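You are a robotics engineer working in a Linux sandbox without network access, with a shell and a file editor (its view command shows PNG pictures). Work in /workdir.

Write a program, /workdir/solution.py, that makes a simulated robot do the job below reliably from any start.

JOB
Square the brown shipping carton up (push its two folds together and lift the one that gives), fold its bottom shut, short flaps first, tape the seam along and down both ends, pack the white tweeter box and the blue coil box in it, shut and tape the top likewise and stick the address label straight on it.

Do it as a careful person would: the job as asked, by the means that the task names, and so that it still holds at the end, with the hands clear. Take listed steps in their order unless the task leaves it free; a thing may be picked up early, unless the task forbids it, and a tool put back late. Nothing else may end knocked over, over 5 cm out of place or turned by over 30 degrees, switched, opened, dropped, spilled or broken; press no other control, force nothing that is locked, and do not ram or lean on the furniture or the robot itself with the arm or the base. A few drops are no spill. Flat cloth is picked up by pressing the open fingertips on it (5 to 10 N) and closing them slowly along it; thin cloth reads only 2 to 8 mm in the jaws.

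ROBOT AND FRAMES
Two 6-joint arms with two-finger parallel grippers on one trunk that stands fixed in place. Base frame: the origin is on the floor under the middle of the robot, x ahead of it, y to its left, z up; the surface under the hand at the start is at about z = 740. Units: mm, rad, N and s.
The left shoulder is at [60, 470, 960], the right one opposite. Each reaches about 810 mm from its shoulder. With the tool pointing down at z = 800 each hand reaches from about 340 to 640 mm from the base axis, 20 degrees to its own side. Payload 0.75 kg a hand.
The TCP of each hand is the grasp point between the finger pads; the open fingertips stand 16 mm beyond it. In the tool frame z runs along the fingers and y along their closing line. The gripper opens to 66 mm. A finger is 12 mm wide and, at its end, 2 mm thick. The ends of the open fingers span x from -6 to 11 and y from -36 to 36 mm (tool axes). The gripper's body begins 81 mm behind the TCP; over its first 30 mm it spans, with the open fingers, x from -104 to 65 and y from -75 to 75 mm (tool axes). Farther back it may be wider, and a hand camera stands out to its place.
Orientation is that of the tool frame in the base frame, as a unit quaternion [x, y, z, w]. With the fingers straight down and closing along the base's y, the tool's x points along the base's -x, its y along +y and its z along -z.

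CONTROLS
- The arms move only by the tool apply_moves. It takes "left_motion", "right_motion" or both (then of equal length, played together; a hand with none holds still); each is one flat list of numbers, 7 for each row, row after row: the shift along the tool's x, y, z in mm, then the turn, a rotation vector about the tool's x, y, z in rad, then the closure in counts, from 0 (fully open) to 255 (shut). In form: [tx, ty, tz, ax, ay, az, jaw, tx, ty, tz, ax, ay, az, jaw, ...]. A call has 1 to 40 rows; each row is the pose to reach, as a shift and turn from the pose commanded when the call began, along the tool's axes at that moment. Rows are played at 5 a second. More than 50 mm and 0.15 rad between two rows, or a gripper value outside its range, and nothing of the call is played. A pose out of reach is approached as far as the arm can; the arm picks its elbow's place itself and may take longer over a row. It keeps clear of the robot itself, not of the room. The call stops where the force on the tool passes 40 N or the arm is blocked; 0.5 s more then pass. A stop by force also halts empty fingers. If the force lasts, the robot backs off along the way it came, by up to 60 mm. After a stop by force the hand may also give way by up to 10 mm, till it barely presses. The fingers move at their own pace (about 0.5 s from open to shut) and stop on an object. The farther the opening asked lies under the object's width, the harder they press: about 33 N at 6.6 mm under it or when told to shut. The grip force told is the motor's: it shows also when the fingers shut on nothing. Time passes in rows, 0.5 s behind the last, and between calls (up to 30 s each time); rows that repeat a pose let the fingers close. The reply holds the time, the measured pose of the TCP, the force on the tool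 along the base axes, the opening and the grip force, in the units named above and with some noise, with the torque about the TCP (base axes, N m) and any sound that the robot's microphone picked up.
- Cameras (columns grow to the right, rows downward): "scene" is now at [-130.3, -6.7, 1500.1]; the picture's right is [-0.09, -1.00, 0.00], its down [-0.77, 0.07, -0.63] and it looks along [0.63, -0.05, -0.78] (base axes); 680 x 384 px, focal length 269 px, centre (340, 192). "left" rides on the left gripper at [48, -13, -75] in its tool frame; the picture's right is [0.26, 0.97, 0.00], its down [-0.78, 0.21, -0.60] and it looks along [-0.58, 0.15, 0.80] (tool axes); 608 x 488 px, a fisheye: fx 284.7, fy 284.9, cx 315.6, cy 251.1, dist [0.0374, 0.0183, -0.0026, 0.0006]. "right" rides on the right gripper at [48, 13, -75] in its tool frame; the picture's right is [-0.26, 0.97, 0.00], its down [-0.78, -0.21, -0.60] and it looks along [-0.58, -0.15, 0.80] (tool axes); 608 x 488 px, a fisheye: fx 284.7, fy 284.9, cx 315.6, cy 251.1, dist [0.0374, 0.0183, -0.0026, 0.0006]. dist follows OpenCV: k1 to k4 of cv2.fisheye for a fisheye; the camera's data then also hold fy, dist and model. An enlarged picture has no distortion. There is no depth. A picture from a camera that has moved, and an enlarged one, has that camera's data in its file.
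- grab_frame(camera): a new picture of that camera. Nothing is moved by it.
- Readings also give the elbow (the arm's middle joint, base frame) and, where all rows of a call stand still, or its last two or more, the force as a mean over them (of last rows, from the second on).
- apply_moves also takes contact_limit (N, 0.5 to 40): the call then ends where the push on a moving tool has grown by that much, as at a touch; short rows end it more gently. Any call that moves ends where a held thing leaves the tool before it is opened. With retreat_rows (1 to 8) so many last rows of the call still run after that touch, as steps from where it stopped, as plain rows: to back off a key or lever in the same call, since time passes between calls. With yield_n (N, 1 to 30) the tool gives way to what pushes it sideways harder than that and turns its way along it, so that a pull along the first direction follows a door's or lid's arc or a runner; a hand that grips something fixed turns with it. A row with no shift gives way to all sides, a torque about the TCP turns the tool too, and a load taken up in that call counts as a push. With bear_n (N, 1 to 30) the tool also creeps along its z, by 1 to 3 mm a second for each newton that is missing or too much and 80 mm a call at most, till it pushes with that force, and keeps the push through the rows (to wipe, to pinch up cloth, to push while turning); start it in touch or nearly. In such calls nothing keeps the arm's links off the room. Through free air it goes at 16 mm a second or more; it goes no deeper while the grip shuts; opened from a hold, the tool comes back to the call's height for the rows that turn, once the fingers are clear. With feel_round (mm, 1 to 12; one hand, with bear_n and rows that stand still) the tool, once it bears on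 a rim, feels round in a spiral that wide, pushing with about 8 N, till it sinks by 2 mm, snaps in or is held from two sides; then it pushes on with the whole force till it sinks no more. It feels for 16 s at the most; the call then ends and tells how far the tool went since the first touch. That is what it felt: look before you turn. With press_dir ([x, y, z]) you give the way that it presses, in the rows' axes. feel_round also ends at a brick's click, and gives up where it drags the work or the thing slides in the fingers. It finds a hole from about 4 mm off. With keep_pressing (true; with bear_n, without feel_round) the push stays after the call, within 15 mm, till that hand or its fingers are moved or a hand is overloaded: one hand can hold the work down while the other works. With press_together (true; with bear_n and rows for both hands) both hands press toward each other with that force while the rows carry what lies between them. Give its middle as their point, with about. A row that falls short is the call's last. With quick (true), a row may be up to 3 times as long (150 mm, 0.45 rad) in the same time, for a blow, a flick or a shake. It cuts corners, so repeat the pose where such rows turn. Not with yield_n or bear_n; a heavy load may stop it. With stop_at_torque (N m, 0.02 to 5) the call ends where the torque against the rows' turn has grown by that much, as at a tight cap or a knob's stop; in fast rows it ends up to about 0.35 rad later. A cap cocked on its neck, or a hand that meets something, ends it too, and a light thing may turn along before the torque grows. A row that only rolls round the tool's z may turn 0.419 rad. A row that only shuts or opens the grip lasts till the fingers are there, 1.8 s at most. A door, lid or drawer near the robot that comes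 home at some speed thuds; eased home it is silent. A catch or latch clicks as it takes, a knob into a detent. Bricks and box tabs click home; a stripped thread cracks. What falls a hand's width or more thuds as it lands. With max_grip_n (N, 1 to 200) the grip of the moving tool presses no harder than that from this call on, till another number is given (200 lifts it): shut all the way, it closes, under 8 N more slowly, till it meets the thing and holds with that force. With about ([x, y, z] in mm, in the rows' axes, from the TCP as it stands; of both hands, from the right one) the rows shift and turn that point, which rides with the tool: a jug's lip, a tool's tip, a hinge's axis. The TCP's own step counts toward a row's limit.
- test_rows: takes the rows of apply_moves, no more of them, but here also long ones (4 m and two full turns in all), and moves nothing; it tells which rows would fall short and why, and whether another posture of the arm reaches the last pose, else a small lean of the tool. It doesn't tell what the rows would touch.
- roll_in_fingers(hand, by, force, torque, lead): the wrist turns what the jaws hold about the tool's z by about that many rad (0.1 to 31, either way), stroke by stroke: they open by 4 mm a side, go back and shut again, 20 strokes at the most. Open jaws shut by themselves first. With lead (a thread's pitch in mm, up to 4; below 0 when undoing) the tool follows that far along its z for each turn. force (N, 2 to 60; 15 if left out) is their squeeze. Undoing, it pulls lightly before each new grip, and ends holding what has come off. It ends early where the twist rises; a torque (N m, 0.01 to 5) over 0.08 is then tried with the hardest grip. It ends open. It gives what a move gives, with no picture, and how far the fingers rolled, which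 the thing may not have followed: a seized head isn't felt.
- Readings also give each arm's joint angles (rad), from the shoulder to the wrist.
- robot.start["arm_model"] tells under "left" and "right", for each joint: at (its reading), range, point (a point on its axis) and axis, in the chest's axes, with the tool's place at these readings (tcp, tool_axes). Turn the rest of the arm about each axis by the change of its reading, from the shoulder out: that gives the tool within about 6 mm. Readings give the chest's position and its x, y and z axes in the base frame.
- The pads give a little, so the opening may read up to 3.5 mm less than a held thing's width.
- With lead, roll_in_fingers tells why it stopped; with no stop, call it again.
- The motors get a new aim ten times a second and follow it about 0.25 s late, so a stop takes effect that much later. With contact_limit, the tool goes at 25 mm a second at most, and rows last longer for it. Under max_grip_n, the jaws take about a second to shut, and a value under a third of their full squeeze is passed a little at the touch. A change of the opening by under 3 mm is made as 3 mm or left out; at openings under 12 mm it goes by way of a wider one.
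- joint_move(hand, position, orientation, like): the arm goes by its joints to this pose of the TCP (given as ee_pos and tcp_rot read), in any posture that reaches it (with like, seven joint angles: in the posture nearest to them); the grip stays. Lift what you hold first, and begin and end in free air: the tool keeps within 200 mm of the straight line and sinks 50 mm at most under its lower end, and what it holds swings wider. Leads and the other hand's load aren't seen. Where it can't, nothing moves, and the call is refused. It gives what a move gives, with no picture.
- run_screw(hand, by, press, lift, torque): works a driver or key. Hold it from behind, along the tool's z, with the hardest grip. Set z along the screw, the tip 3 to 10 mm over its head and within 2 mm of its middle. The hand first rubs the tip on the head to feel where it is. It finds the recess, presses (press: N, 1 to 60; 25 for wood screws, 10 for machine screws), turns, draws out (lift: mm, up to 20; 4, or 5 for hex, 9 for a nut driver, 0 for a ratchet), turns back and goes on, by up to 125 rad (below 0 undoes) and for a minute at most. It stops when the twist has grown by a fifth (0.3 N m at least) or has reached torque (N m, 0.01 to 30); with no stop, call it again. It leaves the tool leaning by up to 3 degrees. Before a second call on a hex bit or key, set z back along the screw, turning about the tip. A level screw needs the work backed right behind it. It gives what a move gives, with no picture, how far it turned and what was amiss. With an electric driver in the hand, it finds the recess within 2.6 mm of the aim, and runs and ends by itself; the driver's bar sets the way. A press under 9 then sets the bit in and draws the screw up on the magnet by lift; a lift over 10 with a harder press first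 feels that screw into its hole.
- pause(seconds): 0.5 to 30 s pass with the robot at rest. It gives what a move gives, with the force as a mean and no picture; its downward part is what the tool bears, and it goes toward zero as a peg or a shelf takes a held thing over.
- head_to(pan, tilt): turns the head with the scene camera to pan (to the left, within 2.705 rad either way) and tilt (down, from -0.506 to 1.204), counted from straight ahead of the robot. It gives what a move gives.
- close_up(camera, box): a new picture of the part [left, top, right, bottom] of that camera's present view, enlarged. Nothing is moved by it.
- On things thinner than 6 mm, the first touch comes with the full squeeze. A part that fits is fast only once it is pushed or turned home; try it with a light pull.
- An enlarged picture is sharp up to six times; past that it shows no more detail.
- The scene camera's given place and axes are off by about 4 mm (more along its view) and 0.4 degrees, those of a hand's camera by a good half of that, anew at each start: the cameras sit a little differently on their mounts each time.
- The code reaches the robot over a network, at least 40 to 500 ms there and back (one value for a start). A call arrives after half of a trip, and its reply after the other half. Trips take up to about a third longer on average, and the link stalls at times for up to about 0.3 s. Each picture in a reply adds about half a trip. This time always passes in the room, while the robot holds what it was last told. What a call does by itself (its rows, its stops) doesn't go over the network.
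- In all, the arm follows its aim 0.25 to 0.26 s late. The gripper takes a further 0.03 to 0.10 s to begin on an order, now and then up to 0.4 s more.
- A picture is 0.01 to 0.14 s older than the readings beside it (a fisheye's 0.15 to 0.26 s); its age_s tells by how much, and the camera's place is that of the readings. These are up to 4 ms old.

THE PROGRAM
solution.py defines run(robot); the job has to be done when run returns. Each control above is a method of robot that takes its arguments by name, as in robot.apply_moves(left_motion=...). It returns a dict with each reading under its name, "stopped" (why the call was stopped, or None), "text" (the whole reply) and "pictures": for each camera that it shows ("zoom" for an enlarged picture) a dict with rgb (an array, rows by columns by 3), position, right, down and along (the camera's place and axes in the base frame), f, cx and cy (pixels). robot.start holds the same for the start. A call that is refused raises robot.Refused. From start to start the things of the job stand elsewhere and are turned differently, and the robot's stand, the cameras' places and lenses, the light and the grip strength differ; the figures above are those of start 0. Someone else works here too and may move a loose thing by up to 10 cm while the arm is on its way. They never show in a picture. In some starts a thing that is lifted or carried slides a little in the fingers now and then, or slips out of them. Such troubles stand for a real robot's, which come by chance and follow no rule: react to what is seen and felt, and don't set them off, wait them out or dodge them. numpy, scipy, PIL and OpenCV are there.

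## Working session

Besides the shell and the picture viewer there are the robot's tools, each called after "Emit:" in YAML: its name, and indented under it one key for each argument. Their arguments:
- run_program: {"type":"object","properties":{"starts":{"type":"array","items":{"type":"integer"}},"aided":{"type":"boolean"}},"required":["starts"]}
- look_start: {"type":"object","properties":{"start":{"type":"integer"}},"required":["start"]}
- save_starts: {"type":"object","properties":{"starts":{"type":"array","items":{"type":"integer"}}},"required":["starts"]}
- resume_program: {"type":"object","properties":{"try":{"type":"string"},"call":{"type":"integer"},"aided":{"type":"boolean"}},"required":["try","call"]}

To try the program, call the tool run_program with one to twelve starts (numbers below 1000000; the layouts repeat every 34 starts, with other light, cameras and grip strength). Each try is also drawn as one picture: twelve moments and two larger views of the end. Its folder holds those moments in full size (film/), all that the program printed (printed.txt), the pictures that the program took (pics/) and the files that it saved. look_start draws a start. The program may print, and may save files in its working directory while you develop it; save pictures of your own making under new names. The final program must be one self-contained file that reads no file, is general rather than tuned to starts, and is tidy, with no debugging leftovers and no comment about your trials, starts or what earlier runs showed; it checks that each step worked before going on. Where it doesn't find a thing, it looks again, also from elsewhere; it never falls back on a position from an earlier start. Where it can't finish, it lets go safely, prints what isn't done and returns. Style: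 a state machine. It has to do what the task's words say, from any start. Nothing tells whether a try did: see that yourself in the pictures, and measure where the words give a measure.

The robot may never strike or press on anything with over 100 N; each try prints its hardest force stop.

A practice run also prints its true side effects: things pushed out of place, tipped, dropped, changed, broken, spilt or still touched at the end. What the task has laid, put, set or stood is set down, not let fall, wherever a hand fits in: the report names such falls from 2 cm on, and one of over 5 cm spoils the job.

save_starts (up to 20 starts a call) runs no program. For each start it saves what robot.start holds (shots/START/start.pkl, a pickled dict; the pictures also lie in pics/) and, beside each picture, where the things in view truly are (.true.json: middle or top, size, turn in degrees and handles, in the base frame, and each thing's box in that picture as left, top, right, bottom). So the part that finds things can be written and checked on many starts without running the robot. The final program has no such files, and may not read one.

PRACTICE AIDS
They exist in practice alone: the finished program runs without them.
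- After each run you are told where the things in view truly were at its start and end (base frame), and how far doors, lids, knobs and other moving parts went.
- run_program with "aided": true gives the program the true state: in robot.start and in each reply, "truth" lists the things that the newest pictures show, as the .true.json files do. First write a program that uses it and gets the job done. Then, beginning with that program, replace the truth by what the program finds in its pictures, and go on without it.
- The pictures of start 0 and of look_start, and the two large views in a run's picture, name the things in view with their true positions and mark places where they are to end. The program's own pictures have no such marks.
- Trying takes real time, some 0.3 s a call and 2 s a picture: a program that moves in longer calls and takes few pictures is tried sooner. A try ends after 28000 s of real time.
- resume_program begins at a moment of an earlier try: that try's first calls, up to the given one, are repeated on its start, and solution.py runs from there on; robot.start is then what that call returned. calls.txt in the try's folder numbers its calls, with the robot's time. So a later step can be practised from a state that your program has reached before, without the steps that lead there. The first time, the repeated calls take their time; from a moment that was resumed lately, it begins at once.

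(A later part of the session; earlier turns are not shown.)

View /workdir/runs/112_start57/film.png

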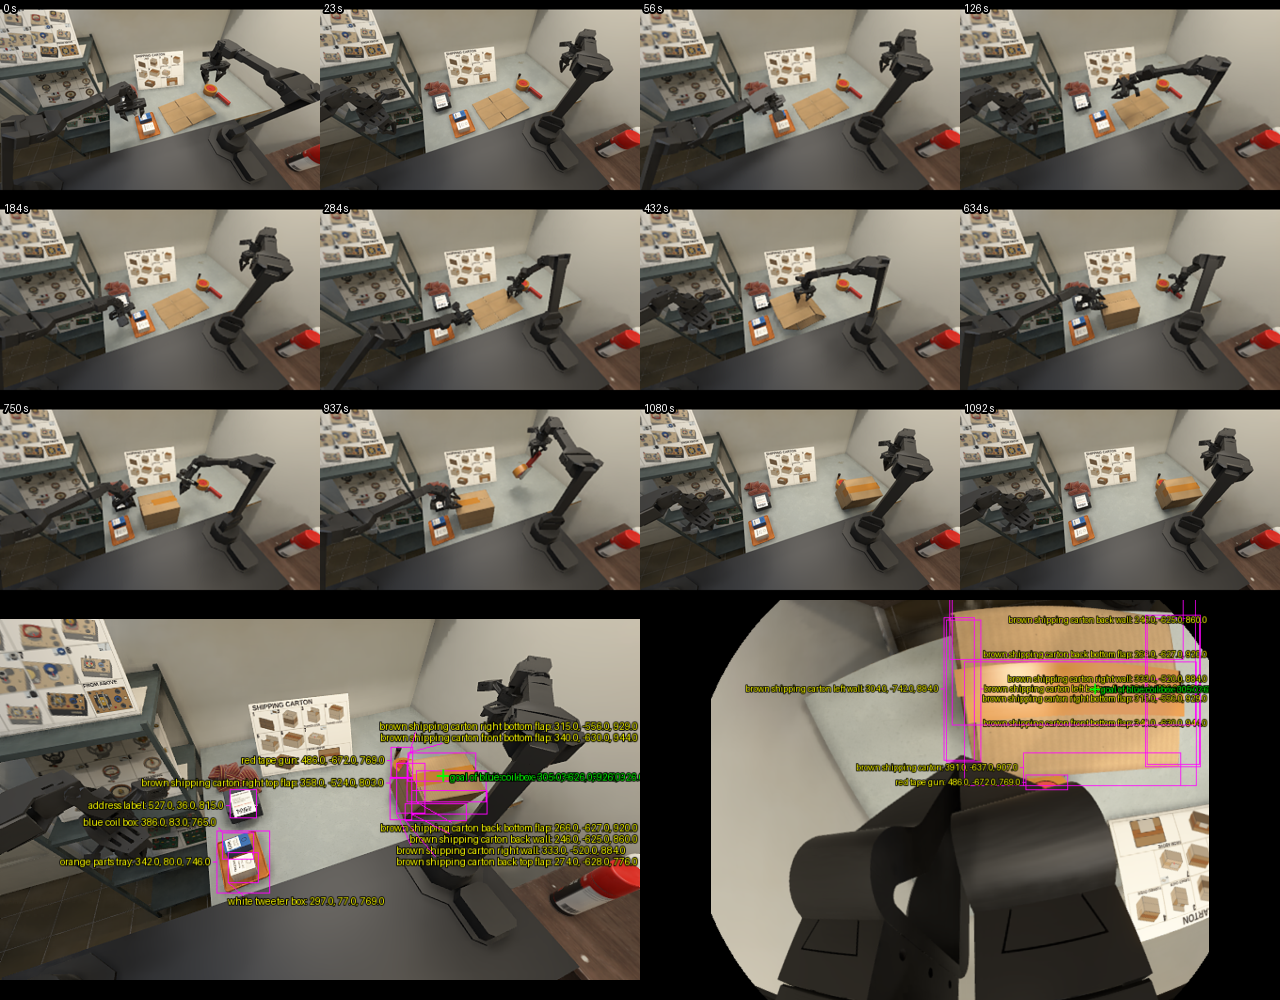

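```bash
cd /workdir; wc -l src/*
```

```text
   246 src/a_geometry.py
   266 src/b_vision.py
   105 src/c_things.py
   216 src/d_rig.py
   284 src/e_scene.py
   217 src/f_plans.py
   243 src/g_planner.py
   506 src/h_job.py
   148 src/z_dev.py
  2231 total
```

```bash
cd /workdir; cat src/h_job.py
```

```text
# ---------------------------------------------------------------- the job

STEPS = SQUARE, BOTTOM, PACK, TOP, STICK, TIDY = ('square the carton', 'shut the bottom', 'pack the boxes', 'shut the top',
                                                  'stick the label on straight', 'put the tray back')
TRIES = 6
# After trouble a state begins anew, or these earlier ones do.
FALLBACK = {**dict.fromkeys(('push_open', 'take_fold', 'raise_fold', 'overbend', 'stand_up', 'fold_short', 'fold_long', 'lay_over'),
                            'find_carton'),
            **dict.fromkeys(('take_gun', 'tape', 'topple_gun', 'fetch_gun'), 'find_gun'), 'check_tape': 'hold_flaps'}


class Job:
    """The state machine. Each state does one step, checks it and returns the next state; after trouble the hands
    let go and the state begins anew, with a fresh look."""

    def __init__(self, robot):
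        self.rig = Rig(robot)
        self.scene = Scene(self.rig)
        self.planner = Planner(self.scene)
        self.things, self.arms = self.scene.things, self.rig.arms
        self.on_flaps = True            # the carton stands on its top flaps while its bottom is shut
        self.halves = 0                 # how many halves of the seam are taped
        self.stroked = False            # tape has been laid, but not looked at
        self.packed = []
        self.tray_home = self.gun_home = self.held_gun = self.way_down = self.pinch = None
        self.done = set()

    def run(self, state):
        tries = collections.Counter()
        while state:
            step = state.__name__, self.on_flaps, self.halves, len(self.packed)
            tries[step] += 1
            if tries[step] > TRIES:
                break
            try:
                state = state()
            except Exception as trouble:        # whatever went wrong, the hands let go safely
                print(f'{state.__name__}: {trouble}')
                self.let_go()
                state = getattr(self, FALLBACK.get(state.__name__, state.__name__))
        with contextlib.suppress(Trouble):
            if TIDY not in self.done and self.tray_home is not None:
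                self.tidy_up()
        with contextlib.suppress(Trouble):
            self.scene.park(*HANDS)
        left = [step for step in STEPS if step not in self.done]
        print(f'Not done: {", ".join(left)}.' if left else 'The job is done.')

    def let_go(self):
        """Sets down what the right hand holds; opens the fingers a little and draws the hands back."""
        right = self.arms[RIGHT]
        for _ in range(3):
            with contextlib.suppress(Trouble):
                if right.holds and self.held_gun:
                    self.rig.move({RIGHT: [drawn_back(right.pose)]})
                    self.lay_gun_down()
                elif right.holds:
                    self.rig.advance(RIGHT, -Z, 240, step=5)
                    self.rig.grip(RIGHT, min(right.gap + 25, OPEN))
                    self.rig.shift(RIGHT, Z * 60)
        self.held_gun, self.scene.free_hands = None, HANDS
        things = [TABLE_TOP, *self.scene.solids()]
        near = {hand: arm.pose._replace(gap=min(arm.gap + 12, OPEN)) for hand, arm in self.arms.items()
                if clearance(hull(arm.pose), things) < 40}
        for poses in (near, {hand: drawn_back(pose) for hand, pose in near.items()}) if near else ():
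            with contextlib.suppress(Trouble):
                self.rig.move({hand: [pose] for hand, pose in poses.items()}, max_grip_n=200)

    # ------------------------------------------------------------ what several states need

    @property
    def carton(self):
        return self.things[CARTON].values

    @property
    def unpacked(self):
        return [name for name in BOXES if name not in self.packed]

    def lying(self, values):
        return Thing(functools.partial(lying_carton, shut=BOTTOM in self.done), values, [10], 4)

    def standing(self, values, on_flaps, short=0, long=0):
        return Thing(functools.partial(standing_carton, on_flaps=on_flaps), [*values[:3], short, short, long, long], [8] * 4)

    def reach_for(self, name, planner):
        def plan_for(values):
            rating, plan = planner(values)
            check(rating > -1, f'the {name} is out of reach')
            return plan

        return self.scene.reach_for(name, plan_for)

    def locate_tray(self):
        """Finds the tray, and the boxes that it has taken along."""
        before = self.things[PARTS_TRAY].values
        values = self.scene.locate(PARTS_TRAY).values
        for name in self.unpacked:
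            self.things[name].values = self.things[name].values + values - before
            self.scene.glance(name, SCENE, reach=30)
        return values

    def slide_tray(self, goal):
        """The left hand slides the tray, with what is in it, to the goal."""
        start = self.things[PARTS_TRAY].values
        if norm((goal - start)[:2]) < 12:
            return
        plan = self.reach_for(PARTS_TRAY, lambda values: self.planner.sliding(values, vec(*goal[:2], values[2])))
        self.rig.move(part(plan, 1, 2))
        self.rig.settle(LEFT)
        self.rig.move(part(plan, 2, 3), step=6)
        depth = self.rig.advance(LEFT, -Z, 22, lag=2.5, step=2)
        check(depth, 'the fingertips do not find the table')
        self.rig.shift(LEFT, Z * 6)
        check(2 < self.rig.grip(LEFT, 0, 15) < 9, "the tray's rim was missed")
        self.rig.shift(LEFT, -Z * 5)
        self.rig.move(offset(part(plan, 3, 4), {LEFT: Z * (1 - depth)}), step=8)
        self.rig.grip(LEFT, 17)
        self.rig.move(part(plan, 4))
        self.things[PARTS_TRAY].values = vec(*goal[:2], start[2])
        for name in self.unpacked:
            self.things[name].values = self.things[name].values + at(goal - start, 0)
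        self.scene.park(LEFT)
        check(norm((self.locate_tray() - goal)[:2]) < 15, 'the tray did not come along')

    def squeeze(self, plan):
        """The left hand comes to its wall, and the right one presses the carton against it; gives the rest of the plan."""
        self.rig.move(part(plan, 1, 2))
        self.rig.settle(*HANDS)
        self.rig.move({LEFT: plan[LEFT][2:3]}, step=4)
        gone = self.rig.advance(RIGHT, unit(plan[RIGHT][2].place - plan[RIGHT][1].place), 44, lag=7, against=LEFT)
        check(gone, 'the fingertips do not meet the carton')
        tips = {hand: np.array([pose.place + pose.axes @ TIP for pose in poses]) for hand, poses in plan.items()}
        ways = [unit(right - left) * (gone - 14) for left, right in zip(tips[LEFT], tips[RIGHT])]
        return {LEFT: plan[LEFT][3:], RIGHT: [shifted(pose, -way) for pose, way in zip(plan[RIGHT], ways)][3:]}

    def bring(self, room_at, spots, what):
        """Unless there is room where the carton stands, slides and turns it, stroke by stroke, to a spot with room."""
        carrying, goal = functools.partial(self.planner.carrying, on_flaps=self.on_flaps), None
        for strokes in range(9):
            here = self.scene.locate(CARTON).values[:3]
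            if room_at(here) > (0 if strokes and apart(here, goal) < 15 else 3 - strokes / 3):
                return
            if goal is None:
                if self.planner.free(body(WORK_SPOTS[0]), CARTON, FEEDER) < 12:
                    self.slide_tray(self.planner.tray_away(self.locate_tray()))
                goal = choose(spots, lambda spot: least(rating(spot) for rating in (self.planner.stands, room_at)), what)
            end = self.planner.stroke(self.carton[:3], goal, TURNING_SPOTS, body, carrying)
            plan = self.squeeze(self.reach_for(CARTON, lambda values: carrying(values[:3], end)))
            self.rig.move(part(plan, 0, -1), step=8, angle=0.07)
            self.things[CARTON].values[:3] = end
            self.rig.move(part(plan, -1), step=20)
        raise Trouble('the carton does not come to its spot')

    def bring_to_work(self):
        self.bring(functools.partial(self.planner.work_room, on_flaps=self.on_flaps), WORK_SPOTS, 'fold and tape the carton')

    def check_shut(self, hand):
        """The long flaps are shut if the fingertips that press on them are at the height of the walls."""
        height = self.arms[hand].tip[2] - wall_middle(self.on_flaps) - LONG_HINGE
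        check(-8 < height < 10, 'the long flaps do not lie shut')

    # ------------------------------------------------------------ states: squaring up

    def survey(self):
        for hand in HANDS:
            self.rig.take_over(hand)
        self.things.clear()
        self.scene.park(*HANDS)
        self.rig.turn_head(-0.35, 0.85)
        self.scene.survey()
        self.scene.calibrate()
        self.tray_home, self.gun_home = (self.scene.locate(name).values.copy() for name in (PARTS_TRAY, TAPE_GUN))
        return self.make_room

    def make_room(self):
        self.slide_tray(self.planner.tray_away(self.locate_tray()))
        return self.lay_out

    def lay_out(self):
        """Slides the flat carton to where both hands reach its folds."""
        for strokes in range(9):
            if self.planner.flat_room(self.scene.locate(CARTON).values) > 3 - strokes / 3:
                return self.push_open
            end = self.planner.stroke(self.carton, self.planner.flat_spot(self.carton), FLAT_SPOTS, flat_carton, self.planner.dragging)
            plan = self.reach_for(CARTON, lambda values: self.planner.dragging(values, end))
            self.rig.move(part(plan, 1, 2))
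            depths = {hand: self.rig.advance(hand, -Z, 36, lag=8 if hand == LEFT else 5.5) for hand in plan}
            check(all(depths.values()), 'the fingertips do not meet the carton')
            plan = offset(plan, {hand: Z * (10 - depth) for hand, depth in depths.items()})
            self.rig.move(part(plan, 2, -1), step=8)
            self.things[CARTON].values = end
            self.rig.move(part(plan, -1), step=20)
        raise Trouble('the flat carton does not come to its spot')

    def flank(self, plan):
        """Takes the hands down beside the folds, the left one to the table."""
        self.rig.move(part(plan, 1, 2))
        self.rig.settle(*HANDS)
        check(self.rig.advance(LEFT, -Z, 21, lag=2.5), 'the left fingertips do not find the table')

    def push_open(self):
        """Pushes the folds together, and lifts the right one as it gives."""
        self.flank(self.reach_for(CARTON, lambda values: self.planner.squaring(opened(values, 0))))
        frame, left, right = Frame(opened(self.carton, 0)), self.arms[LEFT], self.arms[RIGHT]
        check(self.rig.advance(RIGHT, -Z, 21, lag=2.5), 'the right fingertip does not find the table')
        self.rig.shift(RIGHT, Z * (right.lag[2] + 7))
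        self.rig.settle(RIGHT)
        self.rig.shift(RIGHT, -frame.u * 12)
        check(self.rig.advance(RIGHT, -frame.u, 48, lag=14, stall=0.3), 'the folds were missed')
        self.rig.move({RIGHT: [shifted(right.aim, Z * 24), shifted(right.aim, Z * 27 - frame.u * 7)]}, step=4)
        fold = (left.aim.place + left.aim.axes @ TIP - frame.middle) @ frame.u
        self.things[CARTON] = self.lying([*frame(fold + LENGTH / 2 + 2)[:2], frame.yaw, 12])
        return self.raise_fold

    def take_fold(self):
        """Takes up the carton again where it has sprung back part of the way."""
        self.flank(self.reach_for(CARTON, self.planner.squaring))
        self.rig.move({RIGHT: [on_arc(Frame(self.carton), self.carton[3], push, -5) for push in (-8, 12)]}, step=4)
        return self.raise_fold

    def raise_fold(self):
        frame = Frame(self.carton)
        arc = ((20, 22), (28, 16), (36, 12), (45, 9), (55, 7), (65, 5), (76, 4), (86, 3))
        self.rig.move({RIGHT: [on_arc(frame, shear, push) for shear, push in arc if shear >= min(self.carton[3] + 5, 86)]}, step=10)
        self.carton[3] = 86
        check(self.scene.glance(CARTON, SCENE, reach=30) and self.carton[3] > 70, 'the carton has not risen')
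        return self.overbend

    def overbend(self):
        """Bends the creases well past square, and holds them there, so that they spring back to square."""
        frame = Frame(self.carton)
        check(self.rig.advance(RIGHT, -Z, 30, step=2), 'the finger does not meet the carton')
        start = self.arms[RIGHT].aim.place - on_arc(frame, self.carton[3], 0).place
        self.rig.shift(LEFT, Z * 8 - frame.u * 10)
        self.scene.park(LEFT)
        self.rig.move({RIGHT: [shifted(on_arc(frame, shear, 0), start) for shear in (*range(90, 131, 5), 132)]}, step=10)
        self.rig.wait(90)
        self.rig.move({RIGHT: [on_arc(frame, shear, 3) for shear in (128, 120, 110, 100, 95)] + [on_arc(frame, 90, -5, 70)]}, step=10)
        self.carton[3] = 90
        check(self.scene.glance(CARTON, SCENE) and abs(self.carton[3] - 90) < 6, 'the carton is not square')
        self.done.add(SQUARE)
        return self.stand_up

    def find_carton(self):
        """Looks how the carton has come to rest, and goes on from there."""
        self.scene.park(*HANDS)
        place, upended = self.carton[:3], BOTTOM not in self.done
        if SQUARE not in self.done:
            cases = [(Thing(flat_carton, place), self.lay_out), *((self.lying([*place, shear]), self.take_fold) for shear in (30, 55, 85))]
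        elif upended or PACK in self.done:
            cases = [(self.standing(place, upended), self.fold_short), (self.lying([*place, 90]), self.stand_up),
                     *((self.standing(place, upended, 90, long), self.fold_long) for long in (0, SPRUNG))]
        else:
            cases = [(self.standing(place, False), self.pack), (self.lying([*place, 90]), self.stand_up),
                     (self.standing(place, True, 90, 90), self.lay_over)]
        state = cases[self.scene.tell(CARTON, [thing for thing, _ in cases], 200, 48)][1]
        self.on_flaps = upended or state == self.lay_over
        return state

    def stand_up(self):
        """Takes the lying carton by its upper long flap, and stands it with that end up."""
        goal = self.planner.standing_spot(self.carton, self.on_flaps)
        plan = self.reach_for(CARTON, lambda values: self.planner.raising(values, goal, self.on_flaps))
        self.rig.move(part(plan, 1, 2))
        self.rig.settle(RIGHT)
        self.rig.move(part(plan, 2, 3))
        self.rig.move(part(plan, 3, 4), step=5, rest=5, max_grip_n=200)
        check(0.8 < self.arms[RIGHT].gap < 12, 'the flap was missed')
        self.things[CARTON] = self.standing(goal, self.on_flaps)
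        self.rig.carry(RIGHT, plan[RIGHT][4:7], step=10, angle=0.07)
        self.rig.advance(RIGHT, -Z, 70, step=4)
        self.rig.grip(RIGHT, 30)
        self.rig.shift(RIGHT, Z * 75)
        self.scene.park(RIGHT)
        check(self.scene.glance(CARTON, SCENE), 'the carton does not stand')
        return self.fold_short if self.on_flaps else self.pack

    # ------------------------------------------------------------ states: shutting an end

    def fold_short(self):
        self.bring_to_work()
        plan = self.reach_for(CARTON, lambda values: self.planner.short_flaps(values, self.on_flaps))
        self.rig.move(part(plan, 1, 2), max_grip_n=200)
        self.rig.settle(*HANDS)
        self.rig.move(part(plan, 2, -5), step=8)
        for k in (-5, -4, -3):
            with contextlib.suppress(Stopped):
                self.rig.move(part(plan, k, k + 1), rest=4)
        self.rig.move(part(plan, -3), step=15)
        self.carton[3:5] = 90
        return self.fold_long

    def fold_long(self):
        plan = self.reach_for(CARTON, lambda values: self.planner.long_flaps(values, self.on_flaps))
        self.rig.move(part(plan, 1, 2))
        self.rig.settle(*HANDS)
        self.rig.move(part(plan, 2), step=6)
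        for hand in HANDS:
            self.rig.advance(hand, -Z, 30, lag=2.5)
            self.check_shut(hand)
        self.rig.move({hand: [shifted(arm.aim, Z * 85)] for hand, arm in self.arms.items()})
        return self.hold_flaps

    def hold_flaps(self):
        """Brings the half of the seam that is not taped to the right, and holds the flaps down with the left hand."""
        self.carton[5:7] = 90 if self.halves else SPRUNG
        self.scene.park(RIGHT)
        self.bring_to_work()
        self.scene.park(RIGHT)
        plan = self.reach_for(CARTON, lambda values: (0, {LEFT: [hold_pose(values, self.on_flaps, up) for up in (75, 15)]}))
        self.rig.settle(LEFT)
        self.rig.move(part(plan, 1), step=8)
        self.rig.advance(LEFT, -Z, 51, lag=9)
        self.check_shut(LEFT)
        self.carton[5:7] = 90
        return self.take_gun

    def take_gun(self):
        self.scene.free_hands = [RIGHT]
        plan = self.reach_for(TAPE_GUN, self.planner.arming)
        check(self.scene.glance(CARTON, SCENE, reach=30), 'the carton is not where it was held')
        if apart(self.things[TAPE_GUN].values, self.gun_home) > 50:
            self.gun_home = self.things[TAPE_GUN].values[:3]
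        self.raise_gun(plan, gun_plan(self.gun_home))
        return self.tape

    def raise_gun(self, plan, way_down):
        self.rig.move({RIGHT: [shifted(plan[RIGHT][1], Z * 15)]})
        self.rig.settle(RIGHT)
        self.rig.move(part(plan, 1, 2), step=5)
        check(15 < self.rig.grip(RIGHT, 0) < 30, "the tape gun's handle was missed")
        del self.things[TAPE_GUN]
        self.held_gun, self.way_down = IN_LINE, way_down[RIGHT][::-1]
        self.rig.carry(RIGHT, plan[RIGHT][2:], step=15, angle=0.08, rest=4)

    def lay_gun_down(self):
        *arc, down, above = self.way_down
        self.rig.carry(RIGHT, [*arc, down._replace(gap=0)], step=15, angle=0.08)
        self.rig.grip(RIGHT, OPEN)
        self.things[TAPE_GUN], self.held_gun = Thing(resting_gun, self.gun_home), None
        self.rig.move({RIGHT: [above]})

    def tape(self):
        """Tapes from the middle of the seam to its right end, and down that end."""
        for first, last in ((0, 2), (2, 3), (3, 7), (7, 8), (8, None)):
            check(self.arms[RIGHT].holds, 'the tape gun is not in the hand')
            self.held_gun = self.scene.measure(RIGHT, self.held_gun, gun)
            self.rig.move(roller_plan(self.carton, self.on_flaps, self.held_gun, ROLLER_WAY[first:last]), step=8, angle=0.06, rest=4)
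        self.stroked = True
        self.lay_gun_down()
        self.rig.move({LEFT: [hold_pose(self.carton, self.on_flaps, 70)]})
        self.scene.free_hands = HANDS
        return self.check_tape

    def find_gun(self):
        """Looks how the gun has come to rest, in case it has slipped from the hand."""
        self.scene.park(*HANDS)
        self.scene.tell(TAPE_GUN, [Thing(resting_gun, [*self.gun_home, *rest], [4, 8]) for rest in GUN_RESTS], 330, 180)
        values = self.things[TAPE_GUN].values
        values[2] = wrap(values[2])
        if values[4]:
            return self.topple_gun
        if values[3] or apart(values, self.gun_home) > 40:
            return self.fetch_gun
        return self.check_tape if self.stroked else self.hold_flaps

    def topple_gun(self):
        plan = self.reach_for(TAPE_GUN, self.planner.toppling)
        self.rig.move(part(plan, 1, 2))
        self.rig.settle(RIGHT)
        self.rig.move(part(plan, 2), step=8)
        return self.find_gun

    def fetch_gun(self):
        """Takes the gun up and lays it on its plate: in its place, or turned if the wrist cannot do it in one go."""
        lying = self.things[TAPE_GUN].values

        def ways(roll, swing):
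            return self.planner.fetching(lying, roll), self.planner.fetching(self.gun_home + Z * swing, roll + lying[3])

        options = [(roll, swing) for swing in (0, 45, -45, 90, -90) for roll in (lying[3], lying[3] + 180)]
        roll, swing = choose(options, lambda option: min(rating for rating, _ in ways(*option)), 'take the tape gun', 2)
        way_down = ways(roll, swing)[1][1]
        self.raise_gun(self.reach_for(TAPE_GUN, lambda values: self.planner.fetching(values, roll)), way_down)
        self.scene.travel(RIGHT, self.way_down[0])
        self.lay_gun_down()
        return self.find_gun

    def check_tape(self):
        self.stroked = False
        frame = Frame(self.scene.locate(CARTON).values)
        top = wall_middle(self.on_flaps) - TABLE + LONG_HINGE
        self.scene.travel(RIGHT, view_pose(self.carton, self.on_flaps), rest=6)
        picture = self.rig.look(RIGHT)
        check(taped(picture, [frame(along, 0, top) for along in range(0, 101, 10)], frame.v), 'the seam is not taped')
        check(taped(picture, [frame(LENGTH / 2 + CARD, 0, top - down) for down in range(15, 41, 5)], frame.v),
              'the tape does not run down the end')
        self.halves += 1
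        if self.halves == 1:
            self.carton[2] -= 180
            return self.hold_flaps
        self.halves = 0
        self.done.add(BOTTOM if self.on_flaps else TOP)
        return self.lay_over if self.on_flaps else self.take_label

    def lay_over(self):
        self.bring(lambda carton: self.planner.lying_spot(carton)[0] * 2, WORK_SPOTS, 'lay the carton over')
        lying = self.planner.lying_spot(self.carton[:3])[1]
        plan = self.squeeze(self.reach_for(CARTON, lambda values: self.planner.tipping(values, lying)))
        self.rig.move(plan, step=8, angle=0.06)
        self.on_flaps = False
        self.things[CARTON] = self.lying(lying)
        self.scene.park(*HANDS)
        check(self.scene.glance(CARTON, SCENE), 'the carton does not lie on its side')
        return self.stand_up

    # ------------------------------------------------------------ states: packing and labelling

    def pack(self):
        name = self.unpacked[0]
        floor = TABLE + 4 + sum(BOXES[other][2] for other in self.packed)
        self.scene.locate(CARTON)
        self.slide_tray(self.planner.tray_near(self.locate_tray(), self.carton))
        plan = self.reach_for(name, lambda values: self.planner.packing(name, values, self.carton, floor))
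        self.rig.move({RIGHT: [shifted(plan[RIGHT][1], Z * 32)]})
        self.rig.settle(RIGHT)
        self.rig.move(part(plan, 1, 2), step=6)
        check(abs(self.rig.grip(RIGHT, 0, 10) - BOXES[name][0]) < 5, f'the {name} box was missed')
        self.rig.carry(RIGHT, plan[RIGHT][2:6], step=15)
        check(abs(self.arms[RIGHT].gap - BOXES[name][0]) < 5, f'the {name} box has slipped')
        self.rig.move(part(plan, 6), step=3)
        self.rig.grip(RIGHT, OPEN)
        self.rig.move({RIGHT: [plan[RIGHT][4]._replace(gap=OPEN)]})
        self.packed.append(name)
        del self.things[name]
        if self.unpacked:
            return self.pack
        self.done.add(PACK)
        return self.fold_short

    def take_label(self):
        self.scene.park(*HANDS)
        self.things[CARTON] = Thing(shut_carton, self.carton[:3])
        pinches = self.planner.pinches(self.scene.locate(FEEDER).values)
        self.bring(lambda carton: self.planner.labelling(carton, pinches)[0], LABEL_SPOTS, 'stick the label on')
        self.pinch = self.planner.labelling(self.carton, pinches)[1]
        plan = self.reach_for(FEEDER, lambda values: self.planner.peeling(values, *self.pinch))
        self.rig.move(part(plan, 1, 2))
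        self.rig.settle(LEFT)
        self.rig.move(part(plan, 2, 3), step=4)
        self.rig.grip(LEFT, 0)
        self.rig.move(part(plan, 4), step=5)
        return self.lay_label

    def lay_label(self):
        """The left hand lays the label down as the cameras guide it; the right one holds it while the left lets go."""
        held, roll = pinched(*self.pinch), self.pinch[1]
        spot = label_spot(self.carton)
        self.scene.travel(LEFT, self.planner.laying(spot, held, roll)[1][LEFT][0])
        self.scene.travel(RIGHT, view_pose(spot, False))
        check(self.scene.glance(CARTON, SCENE, RIGHT), 'the carton is not in its place')
        spot = label_spot(self.carton)
        for _ in range(2):
            self.rig.settle(LEFT)
            held = self.scene.measure(LEFT, held, label)
            plan = self.planner.laying(spot, held, roll)[1]
            self.rig.move(part(plan, 0, 1), rest=4)
        self.rig.move(part(plan, 1, 6), step=4)
        self.scene.travel(RIGHT, dab_pose(spot, 20, 70))
        self.dab(spot, 20)
        self.rig.move(part(plan, 6), step=4)
        self.scene.park(LEFT)
        self.rig.shift(RIGHT, Z * 50)
        self.things[STUCK_LABEL] = Thing(stuck_label, spot)
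        return self.press_label

    def press_label(self):
        self.scene.park(RIGHT)
        check(self.scene.glance(STUCK_LABEL, SCENE, reach=40), 'the label is not on the carton')
        spot = self.things[STUCK_LABEL].values
        self.scene.travel(RIGHT, dab_pose(spot, 48, 50))
        for along in (48, -15, -48):
            self.dab(spot, along)
            self.rig.shift(RIGHT, Z * 30)
        self.scene.park(RIGHT)
        self.scene.locate(CARTON)
        check(self.scene.glance(STUCK_LABEL, SCENE, reach=40), 'the label is not on the carton')
        if abs(self.things[STUCK_LABEL].yaw - self.carton[2]) < 5:
            self.done.add(STICK)
        return self.tidy_up

    def dab(self, spot, along):
        self.rig.move({RIGHT: [dab_pose(spot, along, 25), dab_pose(spot, along, 8)]})
        self.rig.advance(RIGHT, -Z, 24, lag=3)

    def tidy_up(self):
        self.scene.park(RIGHT)
        self.slide_tray(self.tray_home)
        self.done.add(TIDY)


def run(robot):
    job = Job(robot)
    job.run(job.survey)
```

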